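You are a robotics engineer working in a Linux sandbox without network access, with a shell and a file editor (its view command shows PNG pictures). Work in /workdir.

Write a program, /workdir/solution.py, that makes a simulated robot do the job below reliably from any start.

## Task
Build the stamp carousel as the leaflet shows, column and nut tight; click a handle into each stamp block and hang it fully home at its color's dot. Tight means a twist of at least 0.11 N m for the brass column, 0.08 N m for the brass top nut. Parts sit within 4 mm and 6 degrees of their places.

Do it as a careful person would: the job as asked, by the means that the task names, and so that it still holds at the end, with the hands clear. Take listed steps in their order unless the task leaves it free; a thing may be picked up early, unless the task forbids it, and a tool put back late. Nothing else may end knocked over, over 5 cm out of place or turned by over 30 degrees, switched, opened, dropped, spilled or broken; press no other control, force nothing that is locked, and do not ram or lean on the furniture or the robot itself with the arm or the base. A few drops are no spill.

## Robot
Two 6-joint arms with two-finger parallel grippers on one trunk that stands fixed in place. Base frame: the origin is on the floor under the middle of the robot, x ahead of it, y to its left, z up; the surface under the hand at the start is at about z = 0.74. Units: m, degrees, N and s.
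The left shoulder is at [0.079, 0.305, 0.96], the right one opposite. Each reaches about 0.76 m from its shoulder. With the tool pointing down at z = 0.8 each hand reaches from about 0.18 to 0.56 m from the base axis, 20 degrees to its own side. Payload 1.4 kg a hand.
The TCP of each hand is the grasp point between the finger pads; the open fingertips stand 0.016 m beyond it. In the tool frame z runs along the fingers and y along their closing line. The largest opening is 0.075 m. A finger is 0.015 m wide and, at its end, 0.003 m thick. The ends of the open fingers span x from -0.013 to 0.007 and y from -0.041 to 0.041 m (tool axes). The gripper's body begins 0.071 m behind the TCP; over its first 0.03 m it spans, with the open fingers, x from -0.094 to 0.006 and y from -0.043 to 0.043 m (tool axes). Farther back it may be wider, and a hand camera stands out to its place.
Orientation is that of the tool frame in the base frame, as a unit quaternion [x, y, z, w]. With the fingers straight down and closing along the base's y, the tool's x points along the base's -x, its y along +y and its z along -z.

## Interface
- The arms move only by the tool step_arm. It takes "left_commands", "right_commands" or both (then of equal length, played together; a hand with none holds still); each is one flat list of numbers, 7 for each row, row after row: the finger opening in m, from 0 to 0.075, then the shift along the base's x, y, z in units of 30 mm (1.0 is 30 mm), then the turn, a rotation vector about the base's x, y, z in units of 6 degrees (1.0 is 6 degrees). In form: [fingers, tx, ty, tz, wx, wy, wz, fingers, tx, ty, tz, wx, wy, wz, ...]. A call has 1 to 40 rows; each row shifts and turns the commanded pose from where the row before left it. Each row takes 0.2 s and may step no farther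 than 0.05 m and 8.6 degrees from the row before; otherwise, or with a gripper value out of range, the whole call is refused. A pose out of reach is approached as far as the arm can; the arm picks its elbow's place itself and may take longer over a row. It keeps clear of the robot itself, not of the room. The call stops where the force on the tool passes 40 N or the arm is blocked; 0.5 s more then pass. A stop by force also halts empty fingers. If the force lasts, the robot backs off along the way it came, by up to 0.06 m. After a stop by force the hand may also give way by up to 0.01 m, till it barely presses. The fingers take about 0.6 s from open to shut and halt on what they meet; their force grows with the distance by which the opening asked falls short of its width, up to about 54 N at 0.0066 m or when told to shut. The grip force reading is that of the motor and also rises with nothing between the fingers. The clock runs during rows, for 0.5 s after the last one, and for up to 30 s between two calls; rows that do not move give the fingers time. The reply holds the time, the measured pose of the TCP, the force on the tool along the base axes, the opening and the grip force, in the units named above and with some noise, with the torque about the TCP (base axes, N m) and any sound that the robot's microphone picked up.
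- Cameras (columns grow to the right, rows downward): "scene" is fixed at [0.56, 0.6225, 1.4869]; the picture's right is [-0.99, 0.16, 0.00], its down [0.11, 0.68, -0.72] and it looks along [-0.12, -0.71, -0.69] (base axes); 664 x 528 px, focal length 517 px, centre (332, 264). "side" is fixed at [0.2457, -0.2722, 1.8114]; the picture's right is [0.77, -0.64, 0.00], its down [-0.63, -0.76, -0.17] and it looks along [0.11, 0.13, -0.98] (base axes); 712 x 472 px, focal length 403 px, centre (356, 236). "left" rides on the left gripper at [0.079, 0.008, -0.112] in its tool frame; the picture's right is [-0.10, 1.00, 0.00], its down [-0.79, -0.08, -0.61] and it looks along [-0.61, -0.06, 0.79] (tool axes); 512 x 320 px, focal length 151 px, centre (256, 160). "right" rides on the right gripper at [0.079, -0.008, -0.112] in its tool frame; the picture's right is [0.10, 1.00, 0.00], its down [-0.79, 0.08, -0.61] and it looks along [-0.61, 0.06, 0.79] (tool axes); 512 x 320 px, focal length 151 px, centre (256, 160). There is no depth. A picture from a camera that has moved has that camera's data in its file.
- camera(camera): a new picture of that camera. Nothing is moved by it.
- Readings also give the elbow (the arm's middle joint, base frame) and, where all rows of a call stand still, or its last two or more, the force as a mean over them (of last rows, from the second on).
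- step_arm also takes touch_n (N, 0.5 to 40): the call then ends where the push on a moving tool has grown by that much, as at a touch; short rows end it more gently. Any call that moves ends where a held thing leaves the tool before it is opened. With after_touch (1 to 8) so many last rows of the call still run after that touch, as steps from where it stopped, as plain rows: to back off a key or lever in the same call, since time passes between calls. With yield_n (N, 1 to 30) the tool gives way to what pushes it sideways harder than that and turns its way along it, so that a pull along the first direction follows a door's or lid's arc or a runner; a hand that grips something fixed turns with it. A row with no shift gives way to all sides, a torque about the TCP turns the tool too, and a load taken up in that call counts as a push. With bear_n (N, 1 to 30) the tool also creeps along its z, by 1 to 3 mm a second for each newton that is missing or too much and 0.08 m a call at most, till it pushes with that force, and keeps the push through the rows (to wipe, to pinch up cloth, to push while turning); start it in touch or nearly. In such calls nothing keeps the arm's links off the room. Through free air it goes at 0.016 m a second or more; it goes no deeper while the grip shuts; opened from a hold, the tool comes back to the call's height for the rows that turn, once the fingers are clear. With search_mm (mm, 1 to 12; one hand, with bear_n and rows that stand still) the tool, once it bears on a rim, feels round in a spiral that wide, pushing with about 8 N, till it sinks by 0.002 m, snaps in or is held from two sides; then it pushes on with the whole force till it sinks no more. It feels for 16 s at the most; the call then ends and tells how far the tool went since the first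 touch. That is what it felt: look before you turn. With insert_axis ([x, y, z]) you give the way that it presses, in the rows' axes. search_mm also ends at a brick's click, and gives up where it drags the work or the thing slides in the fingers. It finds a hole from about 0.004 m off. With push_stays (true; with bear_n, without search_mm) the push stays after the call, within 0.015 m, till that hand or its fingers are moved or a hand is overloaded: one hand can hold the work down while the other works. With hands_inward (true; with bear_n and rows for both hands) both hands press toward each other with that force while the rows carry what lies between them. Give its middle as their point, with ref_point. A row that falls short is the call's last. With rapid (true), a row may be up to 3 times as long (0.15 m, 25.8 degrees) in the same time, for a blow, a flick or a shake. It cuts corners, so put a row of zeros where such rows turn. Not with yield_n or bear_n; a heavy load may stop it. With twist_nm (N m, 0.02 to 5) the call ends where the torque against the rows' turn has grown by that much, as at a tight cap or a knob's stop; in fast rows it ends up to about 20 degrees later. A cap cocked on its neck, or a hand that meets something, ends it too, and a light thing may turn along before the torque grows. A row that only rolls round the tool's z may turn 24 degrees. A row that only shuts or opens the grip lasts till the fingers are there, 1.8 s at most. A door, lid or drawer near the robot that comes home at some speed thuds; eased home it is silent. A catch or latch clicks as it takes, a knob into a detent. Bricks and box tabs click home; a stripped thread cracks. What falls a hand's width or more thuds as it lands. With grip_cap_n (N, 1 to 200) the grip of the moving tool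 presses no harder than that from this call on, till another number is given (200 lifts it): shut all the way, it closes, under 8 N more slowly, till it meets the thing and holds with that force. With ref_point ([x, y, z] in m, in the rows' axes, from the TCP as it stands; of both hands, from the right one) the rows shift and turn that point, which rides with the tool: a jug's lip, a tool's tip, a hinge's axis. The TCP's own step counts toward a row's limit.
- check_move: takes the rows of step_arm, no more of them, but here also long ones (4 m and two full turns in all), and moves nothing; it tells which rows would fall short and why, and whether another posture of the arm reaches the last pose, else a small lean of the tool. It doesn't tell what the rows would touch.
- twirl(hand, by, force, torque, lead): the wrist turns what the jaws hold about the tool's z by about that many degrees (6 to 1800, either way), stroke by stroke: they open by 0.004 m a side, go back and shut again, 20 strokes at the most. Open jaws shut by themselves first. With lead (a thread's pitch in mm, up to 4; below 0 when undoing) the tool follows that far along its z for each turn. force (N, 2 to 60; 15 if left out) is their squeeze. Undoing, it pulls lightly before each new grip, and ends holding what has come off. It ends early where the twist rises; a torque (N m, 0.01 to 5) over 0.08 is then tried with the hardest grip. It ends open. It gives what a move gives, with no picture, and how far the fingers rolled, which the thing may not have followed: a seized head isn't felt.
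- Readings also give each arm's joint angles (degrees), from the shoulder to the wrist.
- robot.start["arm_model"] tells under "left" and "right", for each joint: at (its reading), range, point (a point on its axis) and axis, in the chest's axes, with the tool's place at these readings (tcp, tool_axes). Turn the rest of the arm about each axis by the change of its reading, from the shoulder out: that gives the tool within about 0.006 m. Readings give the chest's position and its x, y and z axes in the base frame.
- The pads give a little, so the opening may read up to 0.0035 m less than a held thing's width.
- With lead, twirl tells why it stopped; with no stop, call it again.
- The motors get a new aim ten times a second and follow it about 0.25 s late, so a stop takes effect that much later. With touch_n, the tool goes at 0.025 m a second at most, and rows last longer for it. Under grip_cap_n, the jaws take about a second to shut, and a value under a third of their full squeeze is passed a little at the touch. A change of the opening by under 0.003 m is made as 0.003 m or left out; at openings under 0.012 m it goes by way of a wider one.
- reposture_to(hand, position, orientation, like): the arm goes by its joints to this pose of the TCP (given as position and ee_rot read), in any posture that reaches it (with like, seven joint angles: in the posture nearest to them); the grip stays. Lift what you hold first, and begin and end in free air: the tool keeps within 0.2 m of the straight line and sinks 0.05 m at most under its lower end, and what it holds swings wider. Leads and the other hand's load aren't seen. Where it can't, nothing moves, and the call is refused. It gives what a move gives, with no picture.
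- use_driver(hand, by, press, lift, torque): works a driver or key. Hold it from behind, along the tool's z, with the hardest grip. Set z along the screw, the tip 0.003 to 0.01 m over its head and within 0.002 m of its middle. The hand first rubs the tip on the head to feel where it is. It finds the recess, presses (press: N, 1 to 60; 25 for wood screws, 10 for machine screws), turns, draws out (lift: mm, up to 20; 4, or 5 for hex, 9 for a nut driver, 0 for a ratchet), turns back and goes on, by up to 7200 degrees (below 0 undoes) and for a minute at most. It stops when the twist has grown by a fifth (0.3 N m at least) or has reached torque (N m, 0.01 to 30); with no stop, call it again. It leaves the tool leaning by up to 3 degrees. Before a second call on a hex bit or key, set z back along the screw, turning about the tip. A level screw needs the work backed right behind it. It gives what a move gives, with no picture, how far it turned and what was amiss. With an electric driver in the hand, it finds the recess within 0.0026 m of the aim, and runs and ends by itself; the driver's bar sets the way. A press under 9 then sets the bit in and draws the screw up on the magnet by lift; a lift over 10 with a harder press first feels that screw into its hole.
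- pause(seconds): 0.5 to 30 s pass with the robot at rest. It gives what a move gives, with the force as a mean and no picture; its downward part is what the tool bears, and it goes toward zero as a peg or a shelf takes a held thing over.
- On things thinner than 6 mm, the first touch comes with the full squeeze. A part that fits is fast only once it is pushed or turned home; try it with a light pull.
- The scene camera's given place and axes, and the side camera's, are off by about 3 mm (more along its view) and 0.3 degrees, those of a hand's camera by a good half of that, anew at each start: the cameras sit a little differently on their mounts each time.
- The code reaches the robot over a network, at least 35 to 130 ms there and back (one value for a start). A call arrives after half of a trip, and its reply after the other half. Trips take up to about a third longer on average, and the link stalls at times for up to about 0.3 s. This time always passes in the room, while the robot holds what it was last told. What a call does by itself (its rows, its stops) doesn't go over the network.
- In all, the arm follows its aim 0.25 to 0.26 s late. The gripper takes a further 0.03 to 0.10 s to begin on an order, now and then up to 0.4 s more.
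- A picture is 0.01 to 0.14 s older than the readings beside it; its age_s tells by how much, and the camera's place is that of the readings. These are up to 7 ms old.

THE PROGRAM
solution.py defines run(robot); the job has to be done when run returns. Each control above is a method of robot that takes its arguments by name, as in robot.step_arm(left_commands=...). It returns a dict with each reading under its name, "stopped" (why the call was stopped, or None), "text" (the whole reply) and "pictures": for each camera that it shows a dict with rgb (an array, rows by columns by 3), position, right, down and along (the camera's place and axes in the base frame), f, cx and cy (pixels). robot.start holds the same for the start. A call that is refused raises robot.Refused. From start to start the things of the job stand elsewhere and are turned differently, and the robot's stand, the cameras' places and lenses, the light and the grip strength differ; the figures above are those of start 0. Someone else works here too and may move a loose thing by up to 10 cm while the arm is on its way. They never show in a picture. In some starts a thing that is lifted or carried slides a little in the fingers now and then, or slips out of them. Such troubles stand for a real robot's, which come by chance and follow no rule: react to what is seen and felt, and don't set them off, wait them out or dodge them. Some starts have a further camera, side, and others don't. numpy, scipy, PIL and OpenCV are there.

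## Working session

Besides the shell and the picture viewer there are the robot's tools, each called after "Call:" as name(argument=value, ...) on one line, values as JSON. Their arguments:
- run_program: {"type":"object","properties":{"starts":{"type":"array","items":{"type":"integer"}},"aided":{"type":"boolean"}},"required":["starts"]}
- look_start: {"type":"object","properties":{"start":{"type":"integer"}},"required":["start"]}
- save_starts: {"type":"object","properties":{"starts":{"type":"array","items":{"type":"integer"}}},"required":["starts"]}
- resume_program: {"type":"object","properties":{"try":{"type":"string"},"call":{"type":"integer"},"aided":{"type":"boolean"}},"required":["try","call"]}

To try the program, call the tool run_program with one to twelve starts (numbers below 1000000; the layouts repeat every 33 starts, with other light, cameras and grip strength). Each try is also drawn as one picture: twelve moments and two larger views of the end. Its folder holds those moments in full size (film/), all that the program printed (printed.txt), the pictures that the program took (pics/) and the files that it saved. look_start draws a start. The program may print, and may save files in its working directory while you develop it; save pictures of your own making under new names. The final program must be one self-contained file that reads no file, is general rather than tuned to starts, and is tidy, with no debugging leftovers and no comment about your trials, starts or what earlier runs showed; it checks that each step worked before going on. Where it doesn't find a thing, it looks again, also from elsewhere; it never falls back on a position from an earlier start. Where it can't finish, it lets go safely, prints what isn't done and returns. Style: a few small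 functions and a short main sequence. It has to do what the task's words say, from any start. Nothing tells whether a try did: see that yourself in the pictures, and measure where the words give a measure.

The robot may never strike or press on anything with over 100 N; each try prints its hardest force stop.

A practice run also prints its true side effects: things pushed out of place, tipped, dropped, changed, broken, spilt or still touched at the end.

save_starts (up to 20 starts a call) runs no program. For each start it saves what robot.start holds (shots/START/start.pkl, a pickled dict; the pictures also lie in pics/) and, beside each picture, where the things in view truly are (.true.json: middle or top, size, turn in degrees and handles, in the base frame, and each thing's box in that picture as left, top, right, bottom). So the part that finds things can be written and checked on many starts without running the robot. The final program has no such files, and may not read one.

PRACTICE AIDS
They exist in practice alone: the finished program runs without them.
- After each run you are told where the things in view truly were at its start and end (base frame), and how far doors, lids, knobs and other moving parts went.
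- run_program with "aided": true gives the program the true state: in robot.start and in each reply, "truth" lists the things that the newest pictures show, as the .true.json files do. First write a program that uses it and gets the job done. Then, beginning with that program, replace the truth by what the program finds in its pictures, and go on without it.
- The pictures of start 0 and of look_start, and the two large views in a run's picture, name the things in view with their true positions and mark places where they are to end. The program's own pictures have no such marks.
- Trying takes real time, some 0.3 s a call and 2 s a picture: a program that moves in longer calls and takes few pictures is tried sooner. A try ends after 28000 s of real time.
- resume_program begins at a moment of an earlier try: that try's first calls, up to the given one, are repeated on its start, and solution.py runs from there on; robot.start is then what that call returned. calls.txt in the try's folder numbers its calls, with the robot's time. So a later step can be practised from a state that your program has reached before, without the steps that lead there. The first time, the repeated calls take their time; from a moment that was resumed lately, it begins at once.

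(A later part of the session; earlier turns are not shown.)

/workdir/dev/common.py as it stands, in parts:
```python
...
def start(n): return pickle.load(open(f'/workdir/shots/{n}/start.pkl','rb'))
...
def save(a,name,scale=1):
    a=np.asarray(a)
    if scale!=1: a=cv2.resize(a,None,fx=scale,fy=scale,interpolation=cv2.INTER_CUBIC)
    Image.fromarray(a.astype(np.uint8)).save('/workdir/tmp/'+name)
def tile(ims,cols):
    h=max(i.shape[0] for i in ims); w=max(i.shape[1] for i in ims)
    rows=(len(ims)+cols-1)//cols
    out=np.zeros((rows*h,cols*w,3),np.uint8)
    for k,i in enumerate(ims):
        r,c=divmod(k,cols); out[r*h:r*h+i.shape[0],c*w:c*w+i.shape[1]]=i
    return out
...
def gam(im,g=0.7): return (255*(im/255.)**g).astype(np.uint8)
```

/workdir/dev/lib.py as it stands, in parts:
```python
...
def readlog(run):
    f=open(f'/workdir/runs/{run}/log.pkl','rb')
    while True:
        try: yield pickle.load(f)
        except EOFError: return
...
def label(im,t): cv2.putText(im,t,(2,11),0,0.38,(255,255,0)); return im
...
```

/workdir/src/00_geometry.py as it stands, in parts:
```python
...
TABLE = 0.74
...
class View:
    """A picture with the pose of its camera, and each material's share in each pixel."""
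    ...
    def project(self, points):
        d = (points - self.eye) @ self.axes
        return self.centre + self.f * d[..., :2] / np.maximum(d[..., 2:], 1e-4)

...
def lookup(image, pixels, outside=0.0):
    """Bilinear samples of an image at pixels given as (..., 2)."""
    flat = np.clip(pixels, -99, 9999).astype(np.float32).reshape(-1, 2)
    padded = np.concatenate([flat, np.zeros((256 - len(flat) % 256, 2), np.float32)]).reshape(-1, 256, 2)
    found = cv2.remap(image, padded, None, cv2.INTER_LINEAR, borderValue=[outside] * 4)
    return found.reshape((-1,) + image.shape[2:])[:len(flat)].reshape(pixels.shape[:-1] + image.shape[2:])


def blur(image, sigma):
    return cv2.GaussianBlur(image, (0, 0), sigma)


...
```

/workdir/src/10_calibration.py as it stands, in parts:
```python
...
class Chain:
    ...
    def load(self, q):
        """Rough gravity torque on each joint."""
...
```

```bash
cd /workdir && cat dev/v23.py dev/calls.py dev/w1.py dev/lib.py; sed -n 95,206p src/00_geometry.py
```

```text
"""zoomed hand pictures: run:call ..."""
from lib import *
want={}
for a in sys.argv[1:]: r,c=a.split(':'); want.setdefault(r,[]).append(int(c))
ims=[]
for run,cs in want.items():
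    for j,(nm,k,x) in enumerate(readlog(run.replace('/','_start'))):
        if j in cs and nm=='camera':
            im=gam(x['pictures'][k['camera']]['rgb']); h=int(os.environ.get('H',55))
            if k['camera']!='scene': cx=256+(0 if k['camera']=='left' else 0); im=im[160-h-10:160+h-10,cx-h:cx+h]
            ims.append(label(cv2.resize(im,(260,260),interpolation=cv2.INTER_CUBIC),f'{run}#{j} {k["camera"]}'))
        if j>max(cs): break
save(tile(ims,5),'n1.png')
from lib import *
run,a,b=sys.argv[1],int(sys.argv[2]),int(sys.argv[3]); ims=[]
for i,(nm,k,r) in enumerate(readlog(run)):
    j=i+int(os.environ.get('OFF',0))
    if j>b: break
    if j<a: continue
    if nm=='camera':
        print(j,'camera',k['camera']); ims.append(label(gam(r['pictures'][k['camera']]['rgb']),str(j)))
    elif nm!='start':
        h='left' if 'left_commands' in k or k.get('hand')=='left' else 'right'; c=np.reshape(k.get(h+'_commands',[0]*7),(-1,7))
        print(j,nm[:4],h[0],'n%d'%len(c),'o%.0f'%(c[-1,0]*1e3),'d',np.round(c[:,1:4].sum(0)*30,1),'->',np.round(np.array(r[h+'_position'])*1e3,1),'w%.1f'%(r[h+'_grip_width']*1e3),'F',r[h+'_ft_force'],'Tz',r[h+'_ft_torque'][2],'t%.0f'%r['time_s'],(r['stopped'] or '')[:60],*[l for l in r['text'].split('\n') if l.startswith('heard')])
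if ims: save(tile(ims[-6:],3),'calls.png')
from lib import *
for s,c in ((6,259),(12,249),(4,278),(0,199)):
    run=f'031_start{s}'; rig,V=replay(run,run+'/cp_2.pkl',c); v=V[c]
    wheel,col=the(rig,'wheel'),the(rig,'column'); t=[t for t in rig.robot.truth if 'wheel' in t['name']][0]
    wheel.holder=None; wheel.built=True; out=[]; ims=globals().setdefault('IM',[])
    for h in (0.0845,0.095,0.108,0.117):
        wheel.mount=frame(spot(col.pose,h))@spin(t['yaw']); wheel.sure=False
        measured(rig,wheel,[v],0.0); out.append('%.2f %s'%(wheel.score,np.round((spot(wheel.pose)-spot(col.pose,h))*1000,1)))
        if h==0.0845: ims.append(crop(v,wheel,n=400)); ims.append(cv2.resize(np.dstack([v.shares['dark']]*3),(400,400)))
    print(s,out)
save(tile(IM,4),'n1.png')
import os,sys,time,glob; os.environ['OMP_NUM_THREADS']='1'; os.environ['OPENBLAS_NUM_THREADS']='1'
sys.path.insert(0,'/workdir/dev')
from common import *
import common
for f in sorted(glob.glob('/workdir/src/[0-8]*.py'))+['/workdir/dev/harness.py']: exec(compile(open(f).read(),f,'exec'))
cv2.setNumThreads(1)
np.set_printoptions(precision=3,suppress=True,linewidth=190)
SURVEYED=(2,4,7,10,12,15,19,21,23,27,29,31)
def views(name):
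    """calibrated survey views"""
    out=[]
    for d in pickle.load(open(f'/workdir/tmp/{name}.pkl','rb')):
        v=View(dict(rgb=d['rgb'],position=d['eye'],right=d['axes'][:,0],down=d['axes'][:,1],along=d['axes'][:,2],f=d['f'],cx=d['centre'][0]+.5,cy=d['centre'][1]+.5))
        v.rgb,v.hand,v.call=d['rgb'],d['hand'],d['call']
        if 'tool' in d:
            v.tool=frame(*d['tool']); v.width=d['width']
            for pc in hand(v.width).pieces: v.cover(v.clear,carry(v.tool,pc))
            v.clear=cv2.erode(v.clear,np.ones((3,3)))
        out.append(v)
    return out
def readlog(run):
    f=open(f'/workdir/runs/{run}/log.pkl','rb')
    while True:
        try: yield pickle.load(f)
        except EOFError: return
def inview(v,c,m=15):
    u=v.project(np.array(c,float)); return np.all(np.abs(u-v.centre)<v.centre-m) and (np.array(c)-v.eye)@v.axes[:,2]>0.02
def tparts(n,T=None):
    out=[]
    for t in truth(n) if T is None else T:
        k=[k for k in SHAPES if 'stamp' not in k and k in t['name'].replace('stamp block','block')][0]; S=SHAPES[k]; c=np.array(t['centre']); ti=np.radians(t['tilt'])
        a=UP*np.cos(ti)+level(t['yaw'])*np.sin(ti)*(-1 if k=='handle' else 1)
        R=swing(UP,a) if t['tilt']>2 else turn(UP*np.radians(t['yaw']))
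        out.append(Part(k,frame(c-a*S.height/2,R))); out[-1].t=t
    return out
def crop(v,part,half=None,n=200,poses=None,rgb=None):
    """zoomed picture round a part with its outline"""
    c=spot(part.pose,part.shape.height/2); half=half or 0.65*max(part.shape.height,2*part.shape.radius)+0.008
    u=v.project(c); h=half*v.f/((c-v.eye)@v.axes[:,2]); s=n/2/h
    M=np.array([[s,0,n/2-s*u[0]],[0,s,n/2-s*u[1]]]); im=cv2.warpAffine(gam(v.rgb if rgb is None else rgb),M,(n,n),flags=cv2.INTER_CUBIC)
    for pose,col in poses or [(part.pose,(0,255,0))]:
        P=carry(pose,part.shape.edges(carry(inverse(pose),v.eye[None])[0])[0])
        for x in v.project(P)@M[:,:2].T+M[:,2]:
            if 0<=x[0]<n-.5 and 0<=x[1]<n-.5: im[int(round(x[1])),int(round(x[0]))]=col
    return im
def label(im,t): cv2.putText(im,t,(2,11),0,0.38,(255,255,0)); return im
def replay(run,cp,upto,off=0):
    """rig from a checkpoint, with the readings of a later call; returns rig and that call's log entries"""
    d,n,last=pickle.loads(zlib.decompress(open(f'/workdir/runs/{cp}','rb').read()))
    class R:
        Refused=Exception
        def camera(s,camera): return s.next
    r=R(); r.start=last; r.n=n; r.last=last; r.truth=None
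    rig,_=unflatten(d,{},r); out={}
    for i,(nm,k,x) in enumerate(readlog(run)):
        j=i+off
        if j<=n: continue
        if j>upto: break
        if nm=='camera':
            r.next=x; r.truth=x.get('truth'); v=rig.scene() if k['camera']=='scene' else getattr(rig,k['camera']).look(); v.rgb=x['pictures'][k['camera']]['rgb']; out[j]=v
        else:
            r.last=x
            for a in rig.arms: a.read(x)
    return rig,out


def inverse(pose):
    return np.linalg.inv(pose)


def carry(pose, points):
    """Points given in a pose's axes, as seen from outside."""
    return points @ np.swapaxes(pose[..., :3, :3], -1, -2) + pose[..., None, :3, 3]


def nudged(pose, change, pivot=0.0):
    """A pose shifted by change[:3] and turned by change[3:] about a point of its axis."""
    axes = turn(change[..., 3:]) @ pose[..., :3, :3]
    return frame(spot(pose, pivot) + change[..., :3] - pivot * axes[..., 2], axes)


def difference(goal, pose):
    """The change that takes a pose to the goal."""
    return np.concatenate([spot(goal) - spot(pose), rotvec(goal @ inverse(pose))], -1)


def at_height(p, z):
    return p * [1, 1, 0] + UP * z


# ---------------------------------------------------------------- pictures

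COLOURS = ['red', 'orange', 'yellow', 'green', 'blue', 'purple']

# Log ratios to the table's wood: spread of red/green and green/blue, then (brightness, red/green, green/blue)
# from shade to glare.
PALETTE = {
    'wood': [(.02, .03), (-1.1, -.13, -.27), (-.77, -.05, -.16), (-.54, -.02, -.08), (-.1, 0, 0), (.3, -.04, -.07)],
    'cork': [(.02, .03), (-.8, .02, -.09), (-.5, .04, -.02), (-.05, .06, .08), (.2, .04, .06)],
    'dark': [(.04, .045), (-1.4, -.32, -.46), (-.7, -.2, -.29), (0, -.14, -.18)],
    'walnut': [(.055, .05), (-1.55, -.33, -.53), (-1.3, -.12, -.41), (-1.05, .02, -.28), (-.8, .1, -.18),
               (-.55, .11, -.13), (-.25, .03, -.14)],
    'brass': [(.045, .09), (-.9, .09, .06), (-.57, .11, .24), (-.2, .06, .31), (.2, -.02, .16), (.45, -.07, .04)],
    'red': [(.1, .05), (-1.1, .35, -.38), (-.8, .48, -.31), (-.55, .58, -.22), (-.3, .63, -.2), (0, .33, -.17)],
    'orange': [(.06, .1), (-1.0, .2, -.22), (-.75, .35, -.03), (-.55, .39, .13), (-.1, .34, .24), (.15, .22, .07)],
    'yellow': [(.03, .1), (-1.0, 0, -.08), (-.68, .05, .23), (-.3, .06, .45), (0, .05, .54), (.2, .03, .36)],
    'green': [(.08, .06), (-1.05, -.48, -.05), (-.55, -.54, .13), (-.25, -.57, .2), (0, -.36, .08)],
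    'blue': [(.06, .05), (-1.05, -.44, -.6), (-.27, -.47, -.58), (0, -.3, -.44)],
    'purple': [(.06, .08), (-.9, .12, -.63), (-.23, .19, -.66), (0, .07, -.45)]}


class View:
    """A picture with the pose of its camera, and each material's share in each pixel."""

    def __init__(self, picture):
        self.eye = np.array(picture['position'], float)
        self.axes = turn(rotvec(np.array([picture['right'], picture['down'], picture['along']], float).T))
        self.f = picture['f']
        self.centre = np.array([picture['cx'], picture['cy']]) - 0.5
        log = np.log(picture['rgb'].astype(np.float32) + 4)
        self.tones = np.dstack([log[..., :2] - log[..., 1:], log.mean(2)])
        self.wood = wood_pixels(self.tones)
        self.shares = material_shares(self.tones, self.wood)
        self.clear = np.ones(log.shape[:2], np.float32)

    def project(self, points):
        d = (points - self.eye) @ self.axes
        return self.centre + self.f * d[..., :2] / np.maximum(d[..., 2:], 1e-4)

    def cover(self, mask, corners):
        """Zeroes a mask where a convex solid shows."""
        if ((corners - self.eye) @ self.axes[:, 2]).min() > 0.01:
            cv2.fillConvexPoly(mask, cv2.convexHull(np.int32(self.project(corners) * 8)), 0, shift=3)

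    def share(self, material, pixels):
        return lookup(self.shares[material], pixels) / 255


def hit(eye, rays, z=TABLE):
    return eye + rays * (z - eye[..., 2:]) / np.minimum(rays[..., 2:], -1e-6)


def lookup(image, pixels, outside=0.0):
    """Bilinear samples of an image at pixels given as (..., 2)."""
    flat = np.clip(pixels, -99, 9999).astype(np.float32).reshape(-1, 2)
    padded = np.concatenate([flat, np.zeros((256 - len(flat) % 256, 2), np.float32)]).reshape(-1, 256, 2)
    found = cv2.remap(image, padded, None, cv2.INTER_LINEAR, borderValue=[outside] * 4)
    return found.reshape((-1,) + image.shape[2:])[:len(flat)].reshape(pixels.shape[:-1] + image.shape[2:])


def blur(image, sigma):
    return cv2.GaussianBlur(image, (0, 0), sigma)


def wood_pixels(tones):
    """The mask of bare table, known by the picture's main brownish tint."""
    tint = blur(tones[..., :2], 0.8)
    likely = (tint[..., 0] > 0.04) & (tint[..., 0] < 0.32) & (tint[..., 1] > 0.08) & (tint[..., 1] < 0.5)
    middle = np.median(tint[likely], axis=0) if likely.any() else np.array([0.14, 0.18])
    near = np.all(np.abs(tint - middle) < [0.07, 0.13], axis=-1).astype(np.uint8)
    return cv2.erode(cv2.medianBlur(near, 3), np.ones((5, 5)))


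def material_shares(tones, wood):
    lit = tones[wood > 0] if wood.any() else tones.reshape(-1, 3)
    lit = np.median(lit[lit[:, 2] >= np.median(lit[:, 2])], axis=0)
    red, green, bright = np.moveaxis(blur(tones, 0.6) - lit, -1, 0)
    odds = {}
    for material, (spread, *nodes) in PALETTE.items():
        levels, reds, greens = np.array(nodes).T
        miss = (((red - np.interp(bright, levels, reds)) / spread[0]) ** 2
                + ((green - np.interp(bright, levels, greens)) / spread[1]) ** 2
                + ((bright - np.clip(bright, levels[0], levels[-1])) / 0.15) ** 2)
        odds[material] = np.float32((1 + miss / 8) ** -5 / np.prod(spread))
    total = sum(odds.values()) + 1.0
    return {material: np.uint8(255 * value / total) for material, value in odds.items()}
```

```bash
cd /workdir/dev && python v23.py 033/14:43 033/14:67 033/14:91 033/14:205 033/14:777 033/14:981 033/14:1366 033/14:1364 033/14:321 033/14:640 && grep -n "TROUBLE" ../runs/033_start14/notes.txt | tail -8; sed -n '/hang the yellow/,$p' ../runs/033_start14/notes.txt | grep -v "meas .* d\[.*sc\|meas handle" | cut -c1-170 | head -60
```

```text
447:TROUBLE the red stamp is not where it should be
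491:TROUBLE the handle is not where it should be
508:TROUBLE the right hand missed its hold
544:TROUBLE the purple stamp is not where it should be
622:TROUBLE the green stamp is not where it should be
629:TROUBLE the green stamp is not where it should be
640:TROUBLE the wheel is not where it should be
703:TROUBLE the wheel is not where it should be
===== hang the yellow stamp call 1345 t 2939.3
  #1345 t=2939 route yellow stamp cost 3.2 R s59 tilt0 at[-4.0 11.0] o45 c2.4 (10.7s)
#1345 t=2939 pick R yellow stamp
  #1348 meas yellow stamp sc 0.54 d[-2.4 1.5 -0.1] r0.5 at [365.6 43.9 739.9] true-[-0.4 1.8 0.4] tilt 0.4/0 
  #1351 meas yellow stamp sc 0.60 d[-0.5 1.5 0.2] r0.8 at [365.0 45.4 740.1] true-[-1.0 3.3 0.6] tilt 0.6/0 
  #1358 meas yellow stamp sc 0.62 d[0.7 1.0 1.0] r1.5 in hand [-6.2 1.0 10.1] a[-0.03 -0.   -1.  ] true-[0.1 1.8 -0.1] tilt 2.0/1 
  #1361 meas yellow stamp sc 0.20 d[-0.2 -0.1 1.2] r0.2 in hand [-5.9 1.0 9.0] a[-0.03 -0.   -1.  ] true-[0.3 1.0 1.0] tilt 0.9/1 
  #1361 meas wheel sc 0.14 d[2.6 -1.8 0.1] r0.2 at [405.8 -132.4 846.0] true-[1.8 -1.4 1.0] tilt 0.0/0 
  #1366 meas yellow stamp sc 0.25 d[-0.3 0.4 0.9] r0.7 in hand [-5.2 1.3 8.0] a[-0.02 -0.01 -1.  ] true-[0.6 2.3 1.1] tilt 1.3/1 
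  #1366 meas wheel sc 0.08 d[0.0 0.0 0.0] r0.0 at [405.8 -132.4 846.0] true-[1.8 -1.4 1.0] tilt 0.0/0 FAILED
TROUBLE the wheel is not where it should be
#1367 t=2982 survey 
  #1390 meas yellow stamp sc 0.17 d[-0.6 -0.9 -0.5] r0.7 in hand [-5.1 0.6 8.6] a[-0.03 -0.01 -1.  ] true-[-20.2 21.3 57.9] tilt 0.4/96 
  #1390 meas wheel sc 0.63 d[-2.1 1.9 -0.0] r0.1 at [403.7 -130.5 846.0] true-[-0.3 -0.5 1.0] tilt 0.0/0 
  #1395 meas yellow stamp sc 0.20 d[-0.1 0.1 0.6] r0.0 in hand [-5.0 0.6 8.0] a[-0.03 -0.   -1.  ] true-[-21.6 7.5 60.4] tilt 0.5/96 
  #1395 meas wheel sc 0.63 d[-0.0 0.1 0.0] r0.0 at [403.7 -130.4 846.0] true-[-0.3 -0.4 1.0] tilt 0.0/0 
#1398 t=3042 down r 52.0 r [395. -79. 874.] lean 2 yaw -0 F [1.3, 4.0, -0.3] Tz 0.01 w 0.0232  heard: snapheard: pop
  #1404 meas wheel sc 0.64 d[-0.3 0.1 -0.1] r1.2 at [403.5 -130.2 845.9] true-[-0.5 -0.2 0.9] tilt 0.0/0 
   hanging yellow 0.80 [-0.3 0.8 0.0] r 55.8
CHECKPOINT 16 call 1404
===== check the stamps call 1404 t 3047.9
  #1424 meas wheel sc 0.53 d[-0.7 0.9 0.2] r0.9 at [402.7 -129.3 846.1] true-[-1.3 0.7 1.1] tilt 0.0/0 
   hanging red 0.66 [-0.2 -0.0 0.1] r 55.2
   hanging orange 0.43 [0.1 0.7 0.2] r 55.2
   hanging yellow 0.55 [-1.4 0.6 0.1] r 55.6
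   hanging green 0.39 [1.8 2.4 0.2] r 57.7
   hanging blue 0.62 [0.4 -1.4 0.1] r 56.0
   hanging purple 0.83 [1.4 -1.2 0.1] r 56.3
CHECKPOINT 17 call 1424
END call 1424 t 3087.1
```

View /workdir/tmp/n1.png

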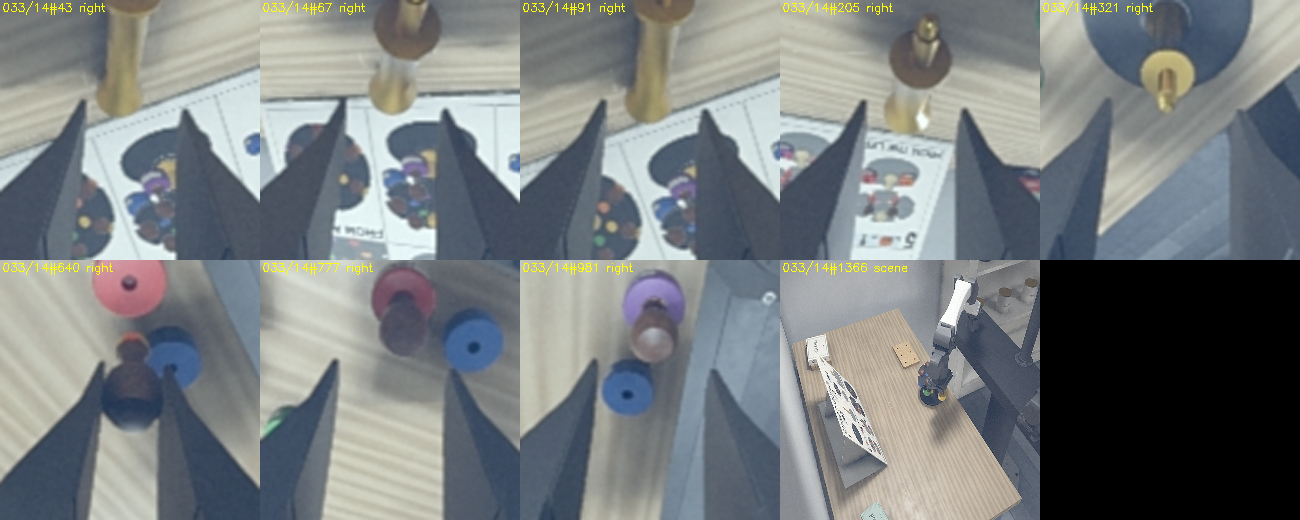

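```bash
cd /workdir/dev && cat > x1.py <<'E'
from lib import *
ims=[]
for j,(nm,k,x) in enumerate(readlog('033_start14')):
    if nm=='camera' and (j<25 or j in (43,67,205,777,981,1360,1365)):
        p=x['pictures'][k['camera']]; v=View(p); lit=v.tones[v.wood>0]; lit=np.median(lit[lit[:,2]>=np.median(lit[:,2])],0)
        print(j,k['camera'],'wood frac %.2f'%v.wood.mean(),lit)
        if j>25:
            im=gam(p['rgb']).copy(); im[v.wood>0]=im[v.wood>0]//2+np.array([0,100,0],np.uint8); ims.append(label(im[:320,:512],str(j)))
save(tile(ims,3),'n1.png')
E
python x1.py; cat ../src/10_calibration.py | sed -n 60,240p
```

```text
3 scene wood frac 0.32 [0.082 0.121 5.108]
5 left wood frac 0.19 [0.105 0.175 5.139]
7 left wood frac 0.25 [0.106 0.175 5.093]
9 left wood frac 0.38 [0.108 0.18  5.042]
11 left wood frac 0.25 [0.105 0.179 5.066]
14 right wood frac 0.18 [0.    0.111 5.136]
16 right wood frac 0.29 [0.    0.111 5.113]
18 right wood frac 0.00 [0.075 0.359 4.765]
20 right wood frac 0.00 [0.085 0.401 4.674]
22 scene wood frac 0.32 [0.083 0.121 5.108]
24 right wood frac 0.24 [0.006 0.117 5.154]
43 right wood frac 0.00 [0.07  0.433 4.649]
67 right wood frac 0.00 [0.073 0.386 4.767]
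205 right wood frac 0.00 [0.074 0.324 4.832]
777 right wood frac 0.00 [0.052 0.34  4.639]
981 right wood frac 0.00 [0.254 0.059 4.572]
1360 right wood frac 0.00 [0.039 0.394 4.647]
1365 right wood frac 0.00 [0.062 0.378 4.601]
        centres = np.array([points[0], (points[1] + points[2]) / 2, (points[2] + points[3]) / 2,
                            points[4], points[5], p + R @ [-0.035, 0, -0.1]])
        weights = 9.8 * np.array([0, 1.3, 1.0, 0.45, 0.4, 0.7])
        levers = (weights[None, :, None] * (centres[None] - points[:, None]) * np.triu(np.ones((6, 6)))[..., None])
        return (np.cross(levers.sum(1), -UP) * axes).sum(1)


class Grain:
    """The table's wood grain as the scene camera shows it from above."""
    CELL = 0.002

    def __init__(self, view):
        self.eye = view.eye.copy()
        grid = self.grid([0.15, -0.95], [0.95, 0.85])
        self.corner = grid[0, 0, :2]
        self.layers = np.zeros(grid.shape[:2] + (4,), np.float32)
        self.add(view)

    def add(self, view):
        """Fills in what the scene camera did not show so far."""
        grain, seen = self.stripes(view, self.grid([0.15, -0.95], [0.95, 0.85]))
        layers = np.dstack([grain, seen, *np.gradient(grain, self.CELL)])
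        new = (cv2.erode(seen, np.ones((3, 3))) > 0) & (self.layers[..., 1] == 0)
        self.layers[new] = layers[new]

    @classmethod
    def grid(cls, low, high):
        x, y = np.meshgrid(*[np.arange(a, b, cls.CELL) for a, b in zip(low, high)], indexing='ij')
        return np.dstack([x, y, np.full_like(x, TABLE)])

    @staticmethod
    def stripes(view, grid):
        both = lookup(np.dstack([view.tones[..., 2], view.wood]), view.project(grid))
        seen = (both[..., 1] > 0.99).astype(np.float32)
        fine, coarse = [blur(both[..., 0] * seen, s) / (blur(seen, s) + 1e-4) for s in (1.0, 4.0)]
        grain = (fine - coarse) * seen
        return grain / (np.sqrt(blur(grain ** 2, 8) / (blur(seen, 8) + 1e-3)) + 0.005), seen

    def samples(self, view, count):
        """Rays to bare table near a hand camera, with the grain seen along them."""
        grid = self.grid(view.eye[:2] - 0.36, view.eye[:2] + 0.36)
        grain, seen = self.stripes(view, grid)
        rays = grid - view.eye
        reach = np.linalg.norm(rays, axis=-1)
        good = (cv2.erode(seen, np.ones((3, 3))) > 0) & (reach < 0.45) & (rays[..., 2] < -0.3 * reach)
        pick = np.random.default_rng(0).permutation(good.sum())[:count]
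        return rays[good][pick], grain[good][pick], good.sum()

    def at(self, points, error):
        """Grain, validity and slope at table points, given the scene camera's error."""
        seen = hit(self.eye, (points - self.eye - error[:3]) @ turn(error[3:]))
        return lookup(self.layers, ((seen[..., :2] - self.corner) / self.CELL)[..., ::-1])

    def match(self, eye, rays, grain, error):
        """Correlation, and normal equations for a shift and turn of the hand camera and of the scene camera."""
        points = hit(eye, rays)
        found = self.at(points, error)
        good = found[:, 1] > 0.99
        if good.sum() < 200:
            return 0.0, np.zeros((12, 12)), np.zeros(12)
        points, found, grain = points[good], found[good], grain[good]
        columns = []
        for origin, sign in ((eye, 1), (self.eye, -1)):
            d = points - origin
            slope = np.c_[found[:, 2:], -(found[:, 2:] * d[:, :2]).sum(1) / d[:, 2]] * sign
            columns += [slope, np.cross(d, slope)]
        J, miss = np.hstack(columns), grain - found[:, 0]
        weighted = J.T / (1 + (miss / 0.7) ** 2) / 6
        return np.corrcoef(grain, found[:, 0])[0, 1], weighted @ J, weighted @ miss

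    def polish(self, eye, rays, grain, error, x, doubt, rounds):
        """Refines a shift and turn x of the camera whose inverse covariance is doubt."""
        for _ in range(rounds):
            score, H, g = self.match(eye + x[:3], rays @ turn(x[3:]).T, grain, error)
            x = x + np.linalg.solve(H[:6, :6] + doubt, g[:6] - doubt @ x)
        return score, x

    def register(self, view, error, covariance):
        """The shift and turn of a hand's view that fits the grain best, or None."""
        rays, grain, cells = self.samples(view, 3000)
        lost = np.trace(covariance[3:, 3:]) > np.radians(1.0) ** 2
        if cells < (12000 if lost else 4000):
            return None
        doubt, tries = np.linalg.inv(covariance), 6000 if lost else 300
        guesses = np.random.default_rng(1).multivariate_normal(np.zeros(6), 1.5 * covariance, tries)
        guesses[0] = 0
        points = hit(view.eye + guesses[:, None, :3], rays[:400] @ turn(guesses[:, 3:]).transpose(0, 2, 1))
        order = np.argsort(-self.at(points, error)[..., 0] @ grain[:400])[:tries // 400 + 2]
        fits = [self.polish(view.eye, rays[:1200], grain[:1200], error, guesses[i], doubt, 5) for i in order]
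        score, x = self.polish(view.eye, rays, grain, error, max(fits, key=lambda f: f[0])[1], doubt, 5)
        return x if score > 0.78 else None


class Calibration:
    """Kalman filter over the scene camera's error and each arm's offsets, sag, camera mount and base."""
    STRAY = np.diag([0.0006] * 3 + [np.radians(0.15)] * 3) ** 2      # what the model leaves open in one pose
    SLOTS = {'left': slice(6, 27), 'right': slice(27, 48)}

    def __init__(self, chains):
        self.grain = None
        self.state = np.zeros(48)
        self.covariance = np.diag(np.r_[[0.004] * 3, [0.005] * 3, np.zeros(42)] ** 2)
        for name, slot in self.SLOTS.items():
            p, _, points, axes = chains[name].frames(WORKING)
            tied = np.eye(21)
            tied[18:, :6] = -np.cross(axes, p - points).T       # the offsets hardly move the fingertips
            doubt = np.r_[OFFSET[1], FLEX[1], [0.0012] * 3, [0.003] * 3, [0.004] * 3]
            self.state[slot] = tied @ np.r_[OFFSET[0], FLEX[0], np.zeros(9)]
            self.covariance[slot, slot] = tied @ np.diag(doubt ** 2) @ tied.T

    def bend(self, arm, q):
        """How far the links lie from where the motors read."""
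        values = self.state[self.SLOTS[arm.name]]
        return values[:6] + values[6:12] * arm.chain.load(q)

    def base(self, arm):
        return self.state[self.SLOTS[arm.name]][18:]

    def pose(self, arm, q):
        return frame(self.base(arm)) @ arm.chain.pose(q + self.bend(arm, q))

    def freeze(self, views):
        """Fixes the scene camera's error, and with it the frame to measure in; moves earlier views into that frame."""
        known = np.linalg.solve(self.covariance[:6, :6] + 1e-12 * np.eye(6), self.covariance[:6])
        self.covariance = self.covariance - self.covariance[:, :6] @ known
        for view in views:
            x = self.grain.register(view, self.state[:6], np.diag([0.004] * 3 + [0.006] * 3) ** 2)
            if x is not None:
                view.eye, view.axes = view.eye + x[:3], turn(x[3:]) @ view.axes

    def place_scene(self, view):
        view.eye = view.eye + self.state[:3]
        view.axes = turn(self.state[3:6]) @ view.axes

    def predict(self, arm, view, mount):
        """Sets a hand's view to the modelled pose; returns that pose's derivative by the state."""
        slot = self.SLOTS[arm.name]
        values = self.state[slot]
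        p, R, points, axes = arm.chain.frames(arm.q + self.bend(arm, arm.q))
        eye = p + R @ (mount[0] + values[12:15])
        view.eye, view.axes = eye + values[18:], R @ turn(values[15:18]) @ mount[1]
        joints = np.r_[np.cross(axes, eye - points).T, axes.T]
        J = np.zeros((6, len(self.state)))
        J[:, slot] = np.c_[joints, joints * arm.chain.load(arm.q), np.kron(np.eye(2), R), np.eye(6, 3)]
        return J

    def spread(self, J):
        """Covariance of a hand camera's pose against the grain map."""
        J = J.copy()
        J[:, :6] -= np.eye(6)
        J[:3, 3:6] -= np.cross(np.eye(3), [0.4, 0, TABLE] - self.grain.eye).T
        return J @ self.covariance @ J.T

    def place_hand(self, arm, view):
        """Gives a hand's view its true pose and learns from it; returns what the model misses, or None."""
        p, R = arm.chain.frames(arm.q)[:2]
        mount = R.T @ (view.eye - p), R.T @ view.axes
        J = self.predict(arm, view, mount)
        for stray in (self.STRAY, 30 * self.STRAY):     # a stretched arm lies farther off the model
            x = self.grain.register(view, self.state[:6], self.spread(J) + 6 * stray)
            if x is not None:
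                break
        else:
            return None
        eye, axes = view.eye, view.axes = view.eye + x[:3], turn(x[3:]) @ view.axes
        _, H, g = self.grain.match(eye, *self.grain.samples(view, 6000)[:2], self.state[:6])
        before, n = self.state.copy(), len(self.state)
        prior = np.linalg.inv(np.block([[self.covariance, np.zeros((n, 6))], [np.zeros((6, n)), stray]]))
        for _ in range(2):
            J = self.predict(arm, view, mount)
            off = np.r_[view.eye - eye, rotvec(view.axes @ axes.T)] - J @ (self.state - before)
            A = np.r_[np.c_[J, np.eye(6)], np.eye(6, n + 6)]
            covariance = np.linalg.inv(A.T @ H @ A + prior)
            step = covariance @ A.T @ (g - H[:, :6] @ off)
            self.state = before + step[:n]
        self.covariance = covariance[:n, :n]
        self.predict(arm, view, mount)
        shift = step[n:n + 3] + np.cross(step[n + 3:], spot(self.pose(arm, arm.q)) - view.eye)
        view.eye, view.axes = view.eye + step[n:n + 3], turn(step[n + 3:]) @ view.axes
        return np.r_[shift, step[n + 3:]]
```

```bash
cd /workdir/dev && ls ../shots | wc -l && cat > x2.py <<'E'
from lib import *
import glob
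def table_tint(view):
    x,y=np.meshgrid(np.arange(0.25,0.55,0.005),np.arange(-0.45,0.45,0.005)); grid=np.dstack([x,y,x*0+TABLE])
    t=lookup(blur(view.tones,0.8),view.project(grid),np.nan).reshape(-1,3); t=t[np.isfinite(t).all(1)]
    n=len(t); t=t[t[:,2]>np.median(t[:,2])-0.3]
    m=np.median(t,0); return m,n,len(t),(np.abs(t-m)[:,:2]<[0.03,0.06]).all(1).mean()
S=[]
for d in sorted(glob.glob('/workdir/shots/*/start.pkl')): S.append((d.split('/')[-2],pickle.load(open(d,'rb'))))
A={c:[] for c in ('scene','left','right')}
for n,s in S:
    row=n
    for c in A:
        v=View(s['pictures'][c]); m,a,b,f=table_tint(v)
        lit=v.tones[v.wood>0]; lit=np.median(lit,0) if len(lit) else np.zeros(3)
        A[c].append(np.r_[m,a,f,(lit-m)[:2]])
        if f<0.6 or np.abs(lit-m)[:2].max()>0.03: print(n,c,m,a,b,'%.2f'%f,lit,'%.2f'%v.wood.mean())
for c in A:
    a=np.array(A[c]); print(c,len(a),'\n',a.min(0),'\n',a.mean(0),'\n',a.max(0),'\n',a.std(0))
E
python x2.py
```

```text
48
27 scene [0.109 0.145 4.9  ] 9654 7126 0.58 [0.114 0.154 4.986] 0.25
56 scene [0.045 0.087 5.044] 10785 6957 0.45 [0.061 0.113 5.081] 0.27
62 scene [0.182 0.175 4.675] 9653 7112 0.47 [0.192 0.188 4.752] 0.25
scene 48 
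 [   0.019    0.052    4.675 8991.       0.452   -0.01    -0.022] 
 [    0.115     0.148     4.922 10548.188     0.787    -0.001    -0.003] 
 [    0.202     0.191     5.095 10980.        0.912     0.016     0.026] 
 [  0.038   0.028   0.085 620.551   0.104   0.006   0.01 ]
left 48 
 [   0.047    0.08     4.603 8924.       0.749   -0.004   -0.008] 
 [   0.117    0.157    4.998 9820.875    0.857   -0.001   -0.003] 
 [    0.182     0.217     5.207 10980.        0.942     0.004     0.003] 
 [  0.03    0.027   0.11  811.025   0.048   0.002   0.002]
right 48 
 [  -0.008    0.097    4.818 7539.       0.608   -0.003   -0.007] 
 [    0.119     0.153     5.008 10323.771     0.818     0.002     0.002] 
 [    0.169     0.204     5.238 10980.        0.889     0.011     0.023] 
 [  0.033   0.026   0.108 723.162   0.063   0.003   0.006]
```

```bash
cd /workdir && cat dev/ed.py && grep -n "View(" src/*.py dev/*.py | cut -c1-140 | head -40; cat src/50_table.py
```

```text
import glob
def rep(old,new,count=1):
    hits=[f for f in sorted(glob.glob('/workdir/src/*.py')) if old in open(f).read()]
    assert len(hits)==1,(hits,old[:70]); s=open(hits[0]).read(); assert s.count(old)==count,(s.count(old),old[:70]); open(hits[0],'w').write(s.replace(old,new))
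def func(name,new):
    """replace a top-level def"""
    import re
    for f in sorted(glob.glob('/workdir/src/*.py')):
        s=open(f).read(); m=re.search(r'^def %s\(.*?(?=\n\n\n|\n*\Z)'%name,s,re.S|re.M)
        if m: open(f,'w').write(s[:m.start()]+new.strip('\n')+s[m.end():]); return
    raise KeyError(name)
src/20_arm.py:163:        view = View(self.rig.robot.camera(camera=self.name)['pictures'][self.name])
src/20_arm.py:199:        view = View(self.robot.camera(camera='scene')['pictures']['scene'])
dev/cal1.py:8:    L=load(f'004_start{n}'); s=L[0][2]; C=Calibration({h:Chain(s['arm_model'][h],np.array(s['chest position'])) for h in ('lef
dev/cal1.py:17:        p0,R0=C.pose(a,a.q); o=C.place_hand(a,View(p))
dev/cal2.py:8:    L=load(f'004_start{n}'); s=L[0][2]; C=Calibration(View(pics(L,'scene')[1][0])); t=time.time()
dev/cal2.py:17:        p0,R0=a.chain.pose(a.q+C.bend(a,a.q)); o=C.place_hand(a,View(p))
dev/cal3.py:8:    L=load(f'004_start{n}'); G=Grain(View(pics(L,'scene')[1][0]))
dev/cal3.py:10:        v=View(p); x=o['x']; e=p['position']+x[:3]+turn(x[3:])@(o['tcp']-p['position'])-o['tcp']; v.eye=v.eye+x[:3]; v.axes=t
dev/dsl.py:4:    v=View(dict(rgb=d['rgb'],position=d['eye'],right=d['axes'][:,0],down=d['axes'][:,1],along=d['axes'][:,2],f=d['f'],cx=d['cen
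dev/fake.py:50:        V=[View(st['pictures'][c]) for c in ('scene','side') if c in st['pictures']]; rig.table=tb=Table(V); tb.bare|=GRID[..
dev/lib.py:13:        v=View(dict(rgb=d['rgb'],position=d['eye'],right=d['axes'][:,0],down=d['axes'][:,1],along=d['axes'][:,2],f=d['f'],cx=d
dev/mkviews.py:10:            v=View(r['pictures']['scene'])
dev/mkviews.py:17:                v=View(r['pictures'][a.name]); v.q=a.q.copy(); v.raw=r['pictures'][a.name]; v.hand=a.name; v.call=i; v.wid
dev/mkviews.py:21:        a=getattr(rig,v.hand); a.q=v.q; w=View(v.raw); fix=C.place_hand(a,w); a.fix=np.zeros(6) if fix is None else fix
dev/n3.py:20:        v=View(p); v.rgb=p['rgb']; print(base,v.eye-base); ims.append(rect(v,base,prof,0.025,400))
dev/n5.py:17:    v=View(p); v.rgb=p['rgb']; v.clear=np.float32(clear); part=Part('nut',frame(t))
dev/v21.py:8:    pic=list(x['pictures'].values())[0]; v=View(pic)
dev/v4.py:12:s=start(0); ims.append(plane(View(s['pictures']['scene']),np.array(s['right_position']),Rotation.from_quat(s['right_ee_rot']).a
dev/v7.py:4:    s=start(n); v=View(s['pictures']['scene']); res=0.004
dev/x1.py:5:        p=x['pictures'][k['camera']]; v=View(p); lit=v.tones[v.wood>0]; lit=np.median(lit[lit[:,2]>=np.median(lit[:,2])],0)
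dev/x2.py:14:        v=View(s['pictures'][c]); m,a,b,f=table_tint(v)


# ---------------------------------------------------------------- the table, and keeping clear of what is on it

def patches(mask, size):
    """The convex hulls of a mask's large patches that are so many cells wide, the largest first."""
    wide = cv2.morphologyEx(np.uint8(mask), cv2.MORPH_OPEN, np.ones((size, size)))
    outlines = cv2.findContours(wide, cv2.RETR_EXTERNAL, cv2.CHAIN_APPROX_SIMPLE)[0]
    return [cv2.fillConvexPoly(np.zeros_like(wide), cv2.convexHull(outline), 1)
            for outline in sorted(outlines, key=cv2.contourArea, reverse=True) if cv2.contourArea(outline) > 400]


def distance_map(mask):
    return (cv2.distanceTransform(np.uint8(mask == 0), cv2.DIST_L2, 5) - 0.5) * CELL


def on_map(image, points, outside):
    return lookup(image, ((points[..., :2] - GRID[0, 0, :2]) / CELL)[..., ::-1], outside)


class Table:
    """The table's top, the cork rack on it, and large things that are no parts."""
    RACK = np.array([0.05, 0.0825, 0.015])      # its corner from the middle of its underside

    def __init__(self, views):
        shares = [material_map(some, GRID, 'wood') + material_map(some, GRID, 'cork') for some in (views, views[:-1])]
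        self.bare = blur(np.maximum(*shares), 1) > 0.62         # the arms hide some of it from the last view, the scene's
        self.top = (patches(self.bare, 7) or [np.uint8(self.bare)])[0]
        self.edge, self.clutter = distance_map(1 - self.top), np.ones_like(self.top, np.float32)
        cork = material_map(views, GRID + UP * self.RACK, 'cork') * self.top
        place = GRID.reshape(-1, 3)[blur(cork, 9).argmax()]
        rim = np.array([[x, y, 0] for x, y in product(np.linspace(-1, 1, 15), repeat=2) if max(abs(x), abs(y)) == 1])
        inner, outer = [np.vstack([rim * (self.RACK + side * far) for far in (0.003, 0.008, 0.02)]) for side in (-1, 1)]
        placed = lambda x: nudged(frame(place), x @ np.diag([0.012, 0.02, 0, 0, 0, 0.5])[[0, 1, 5]])
        contrast = lambda poses: (on_map(cork, carry(poses, inner), 0.0) - on_map(cork, carry(poses, outer), 0.0)).sum(1)
        self.rack = placed(climb(lambda x: 5 * contrast(placed(x)), 3, 8))

    def note_clutter(self, parts):
        covered = (self.top > self.bare) & (self.rack_gap(GRID) > 0.02)
        for part in parts:
            covered &= norm((GRID - part.middle)[..., :2]) > part.shape.radius + 0.025
        self.clutter = distance_map(sum(patches(covered, 13), 0 * self.top))

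    def rack_gap(self, points):
        return (np.abs(carry(inverse(self.rack), points)) - self.RACK).max(-1)

    def gap(self, points):
        """How far points stay from the rack and the clutter."""
        return np.minimum(self.rack_gap(points), np.maximum(on_map(self.clutter, points, 1.0), points[..., 2] - TABLE - 0.3))


def others_than(rig, part):
    """Surface points of all parts but one."""
    return np.vstack([np.zeros((0, 3))] + [other.surface for other in rig.parts if other is not part])


def obstacles(arm):
    """Surface points of all that an arm must not touch on its way."""
    return np.vstack([others_than(arm.rig, arm.load), carry(arm.other.pose(), hand(arm.other.width).surface)])


def clearance(rig, solid, poses, cloud):
    """How far a solid stays from everything at each of these poses.  The flat table may be come nearer to."""
    surface = carry(poses, solid.surface)
    gaps = np.minimum(2.5 * (surface[..., 2] - TABLE), rig.table.gap(surface) if rig.table else 1.0)
    return np.minimum(gaps.min(-1), solid.gap(carry(inverse(poses), cloud)).min(-1, initial=1.0))


def free_room(rig, places, *without):
    """The radius of bare table round some places."""
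    room = np.minimum(on_map(rig.table.edge, places, 0.0), rig.table.gap(places))
    for part in rig.parts:
        if part not in without and not part.holder:
            room = np.minimum(room, cKDTree(part.surface[:, :2]).query(places[..., :2])[0])
    return room


def raised(arm, q, degrees):
    """Motor angles with the shoulder drawn back, which lifts the hand and, as far as can be, keeps its lean."""
    return np.clip(q + np.radians(degrees) * np.array([0, -1, 0, 1, 0, 0]), *(arm.chain.limits + [[0.04], [-0.04]]))


def through(corners):
    """Motor angles for rows that start and end gently and pass the given ones."""
    corners = np.array(corners)
    sizes = np.degrees(np.abs(np.diff(corners, axis=0))) / [4.5, 4.5, 5.5, 7, 7, 8]
    ends = np.r_[0, np.cumsum(sizes.max(1) + 1e-6)]
    along = ends[-1] * eased(int(0.9 * ends[-1]) + 4)
    return np.array([np.interp(along, ends, joint) for joint in corners.T]).T


def path_clearance(arm, path, cloud):
    tools = np.array([arm.pose(q) for q in path])
    gaps = np.minimum(clearance(arm.rig, hand(max(arm.opening, arm.width)), tools, cloud), body_gap(tools) + 0.025)
    if arm.load:
        gaps = np.minimum(gaps, clearance(arm.rig, arm.load.shape, tools @ arm.load.mount, cloud))
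    return gaps


def travel(arm, goal):
    """Takes the hand to a pose, over whatever is in the way.  An idle other hand is parked first."""
    if not arm.other.load and not arm.other.parked():
        swing_over(arm.other, arm.other.joints(arm.other.home))
    swing_over(arm, arm.joints(goal))


def swing_over(arm, goal):
    """Moves the motors to a goal along the first of ever wider ways that is free."""
    cloud, best = obstacles(arm), (-1.0, None)
    wanted = np.clip(0.8 * path_clearance(arm, [arm.q, goal], cloud).min(), 0.001, 0.025)
    backs = [back for far in (0.06, 0.12) for back in (arm.pose() @ frame(-UP * far), frame(UP * far) @ arm.pose())]
    starts = [arm.q] + [arm.joints(back) for back in backs if arm.room(back) > 0]
    for start, (first, second) in product(starts, sorted(product((0, 6, 13, 22, 32), repeat=2), key=sum)):
        path = through([arm.q, start, raised(arm, start, first), raised(arm, goal, second), goal])
        gaps = path_clearance(arm, (path[1:] + path[:-1]) / 2, cloud)
        apart = np.minimum(np.abs(path - arm.q).max(1), np.abs(path - goal).max(1))[1:]
        spare = (gaps - np.interp(np.degrees(apart), [2, 9], [wanted, 0.028])).min()
        best = max(best, (spare, path), key=lambda entry: entry[0])
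        if spare > 0:
            break
    if best[0] < -0.02:
        raise Trouble(f'the {arm.name} hand finds no free way')
    arm.follow(best[1])
```

```bash
cd /workdir && grep -n "FAILED\|TROUBLE\|=====\|route\|pick" runs/033_start17/notes.txt | grep -v "in hand" | cut -c1-170 | sed -n 1,70p
```

```text
1:===== look over the table call 0 t 0.0
4:===== stand the foot in a free place call 22 t 39.8
6:  #22 t=40 route blue block cost 1.4 L s13 tilt0 at[-4.0 8.0] o58 c1.4 (0.7s)
7:#22 t=40 pick L blue block
15:  #41 t=81 route foot cost 5.2 L s26 tilt0 at[-4.0 14.0] o27 c4.7 (0.1s)
16:#41 t=81 pick L foot
24:===== screw the column on call 60 t 112.4
25:  #60 t=112 route column cost 5.3 R s37 tilt135 at[-4.0 11.0] o38 c2.6 | L s101 tilt0 at[-4.0 5.0] o28 c1.0 (0.7s)
26:#60 t=112 pick R column
57:===== put the wheel on call 169 t 338.7
58:  #169 t=339 route wheel cost 4.8 R s15 tilt30 at[-1.0 11.0] o46 c3.3 (0.2s)
59:#169 t=339 pick R wheel
69:===== screw the nut on call 204 t 389.9
70:  #204 t=390 route nut cost 30.0  (0.2s)
71:  #204 t=390 route nut cost 2.3 R s12 tilt0 at[-4.0 8.0] o46 c1.1 (0.6s)
72:  #204 t=390 route nut cost 1.5 L s12 tilt0 at[-4.0 8.0] o46 c1.1 (0.0s)
73:  #204 t=390 route nut cost 30.0  (1.7s)
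74:  #204 t=390 route nut cost 2.2 R s12 tilt0 at[-4.0 8.0] o46 c1.1 (0.4s)
75:  #204 t=390 route nut cost 30.0  (0.0s)
76:#204 t=390 pick R nut
83:  #222 t=420 route nut cost 1.6 L s12 tilt0 at[-4.0 8.0] o46 c1.1 (0.1s)
84:#222 t=420 pick L nut
120:===== click a handle into the orange block call 340 t 685.4
121:  #340 t=685 route handle cost 3.0 R s11 tilt90 at[-4.0 11.0] o32 c1.1 | L s47 tilt0 at[-4.0 5.0] o41 c1.1 (2.7s)
122:  #340 t=685 route handle cost 3.1 R s11 tilt90 at[-4.0 8.0] o32 c1.0 | L s47 tilt0 at[-4.0 5.0] o41 c1.1 (0.4s)
123:  #340 t=685 route handle cost 2.8 R s11 tilt90 at[-4.0 8.0] o32 c1.0 | L s47 tilt0 at[-4.0 5.0] o41 c1.1 (1.0s)
124:  #340 t=685 route handle cost 2.7 R s11 tilt-105 at[-4.0 11.0] o32 c1.1 | L s47 tilt0 at[-4.0 5.0] o41 c1.1 (0.8s)
125:  #340 t=685 route handle cost 30.0  (2.0s)
126:  #340 t=685 route handle cost 3.1 R s11 tilt90 at[-4.0 11.0] o32 c1.1 | L s47 tilt0 at[-4.0 5.0] o41 c1.1 (0.4s)
127:  #340 t=685 route handle cost 2.7 R s11 tilt-105 at[-4.0 11.0] o32 c1.1 | L s47 tilt0 at[-4.0 5.0] o41 c1.1 (0.8s)
128:#340 t=685 pick R handle
150:===== hang the orange stamp call 429 t 825.5
151:  #429 t=826 route orange stamp cost 2.8 L s59 tilt0 at[-4.0 11.0] o45 c2.4 (5.3s)
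152:#429 t=826 pick L orange stamp
164:===== click a handle into the red block call 454 t 869.9
165:  #454 t=870 route handle cost 2.8 R s11 tilt90 at[-4.0 11.0] o32 c1.1 | L s47 tilt10 at[-4.0 5.0] o41 c1.1 (0.6s)
166:  #454 t=870 route handle cost 2.9 R s11 tilt90 at[-4.0 8.0] o32 c1.0 | L s47 tilt10 at[-4.0 5.0] o41 c1.1 (0.4s)
167:  #454 t=870 route handle cost 2.6 R s11 tilt90 at[-4.0 8.0] o32 c1.0 | L s47 tilt10 at[-4.0 5.0] o41 c1.1 (1.1s)
168:  #454 t=870 route handle cost 30.0  (2.0s)
169:  #454 t=870 route handle cost 2.9 R s11 tilt90 at[-4.0 11.0] o32 c1.1 | L s47 tilt10 at[-4.0 5.0] o41 c1.1 (0.5s)
170:  #454 t=870 route handle cost 2.6 R s11 tilt90 at[-4.0 8.0] o32 c1.0 | L s47 tilt10 at[-4.0 5.0] o41 c1.1 (1.1s)
171:#454 t=870 pick R handle
173:  #460 meas handle sc 0.08 d[0.0 0.0 0.0] r0.0 at [452.3 -207.3 753.9] true-[1.1 -1.3 1.2] tilt 91.4/90 FAILED
174:TROUBLE the handle is not where it should be
185:  #482 t=929 route handle cost 2.8 R s11 tilt90 at[-4.0 8.0] o32 c1.0 | L s47 tilt10 at[-4.0 5.0] o41 c1.1 (0.5s)
186:  #482 t=929 route handle cost 2.8 R s11 tilt90 at[-4.0 8.0] o32 c1.0 | L s47 tilt10 at[-4.0 5.0] o41 c1.1 (0.3s)
187:  #482 t=929 route handle cost 30.0  (1.9s)
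188:  #482 t=929 route handle cost 2.9 R s11 tilt90 at[-4.0 11.0] o32 c1.1 | L s47 tilt10 at[-4.0 5.0] o41 c1.1 (0.5s)
189:  #482 t=929 route handle cost 3.5 R s11 tilt120 at[-4.0 11.0] o32 c1.2 | L s47 tilt10 at[-4.0 5.0] o41 c1.1 (1.0s)
190:  #482 t=929 route handle cost 2.8 R s11 tilt90 at[-4.0 8.0] o32 c1.0 | L s47 tilt10 at[-4.0 5.0] o41 c1.1 (0.6s)
191:#482 t=929 pick R handle
193:  #486 meas handle sc 0.11 d[0.0 0.0 0.0] r0.0 at [455.8 -309.0 752.0] true-[2.2 -2.2 0.3] tilt 89.4/90 FAILED
194:TROUBLE the handle is not where it should be
205:  #508 t=988 route handle cost 2.9 R s11 tilt90 at[-4.0 8.0] o32 c1.0 | L s47 tilt10 at[-4.0 5.0] o41 c1.1 (0.3s)
206:  #508 t=988 route handle cost 30.0  (2.0s)
207:  #508 t=988 route handle cost 2.9 R s11 tilt90 at[-4.0 8.0] o32 c1.0 | L s47 tilt10 at[-4.0 5.0] o41 c1.1 (0.3s)
208:  #508 t=988 route handle cost 4.0 R s11 tilt90 at[-4.0 11.0] o32 c1.1 | L s47 tilt10 at[-4.0 5.0] o41 c1.1 (1.0s)
209:  #508 t=988 route handle cost 3.1 R s11 tilt-90 at[-4.0 11.0] o32 c1.1 | L s47 tilt10 at[-4.0 5.0] o41 c1.1 (0.7s)
210:  #508 t=988 route handle cost 2.9 R s11 tilt90 at[-4.0 8.0] o32 c1.0 | L s47 tilt10 at[-4.0 5.0] o41 c1.1 (0.4s)
211:#508 t=988 pick R handle
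225:===== hang the red stamp call 551 t 1081.6
226:  #551 t=1082 route red stamp cost 3.2 L s59 tilt0 at[-4.0 11.0] o45 c2.4 (8.1s)
227:#551 t=1082 pick L red stamp
239:===== click a handle into the purple block call 579 t 1134.6
240:  #579 t=1135 route handle cost 30.0  (0.4s)
241:  #579 t=1135 route handle cost 30.0  (2.0s)
242:  #579 t=1135 route handle cost 30.0  (1.3s)
243:  #579 t=1135 route handle cost 30.0  (0.6s)
245:  #579 t=1135 route purple block cost 4.6 L s13 tilt30 at[-4.0 11.0] o58 c2.4 (4.4s)
246:#579 t=1135 pick L purple block
```

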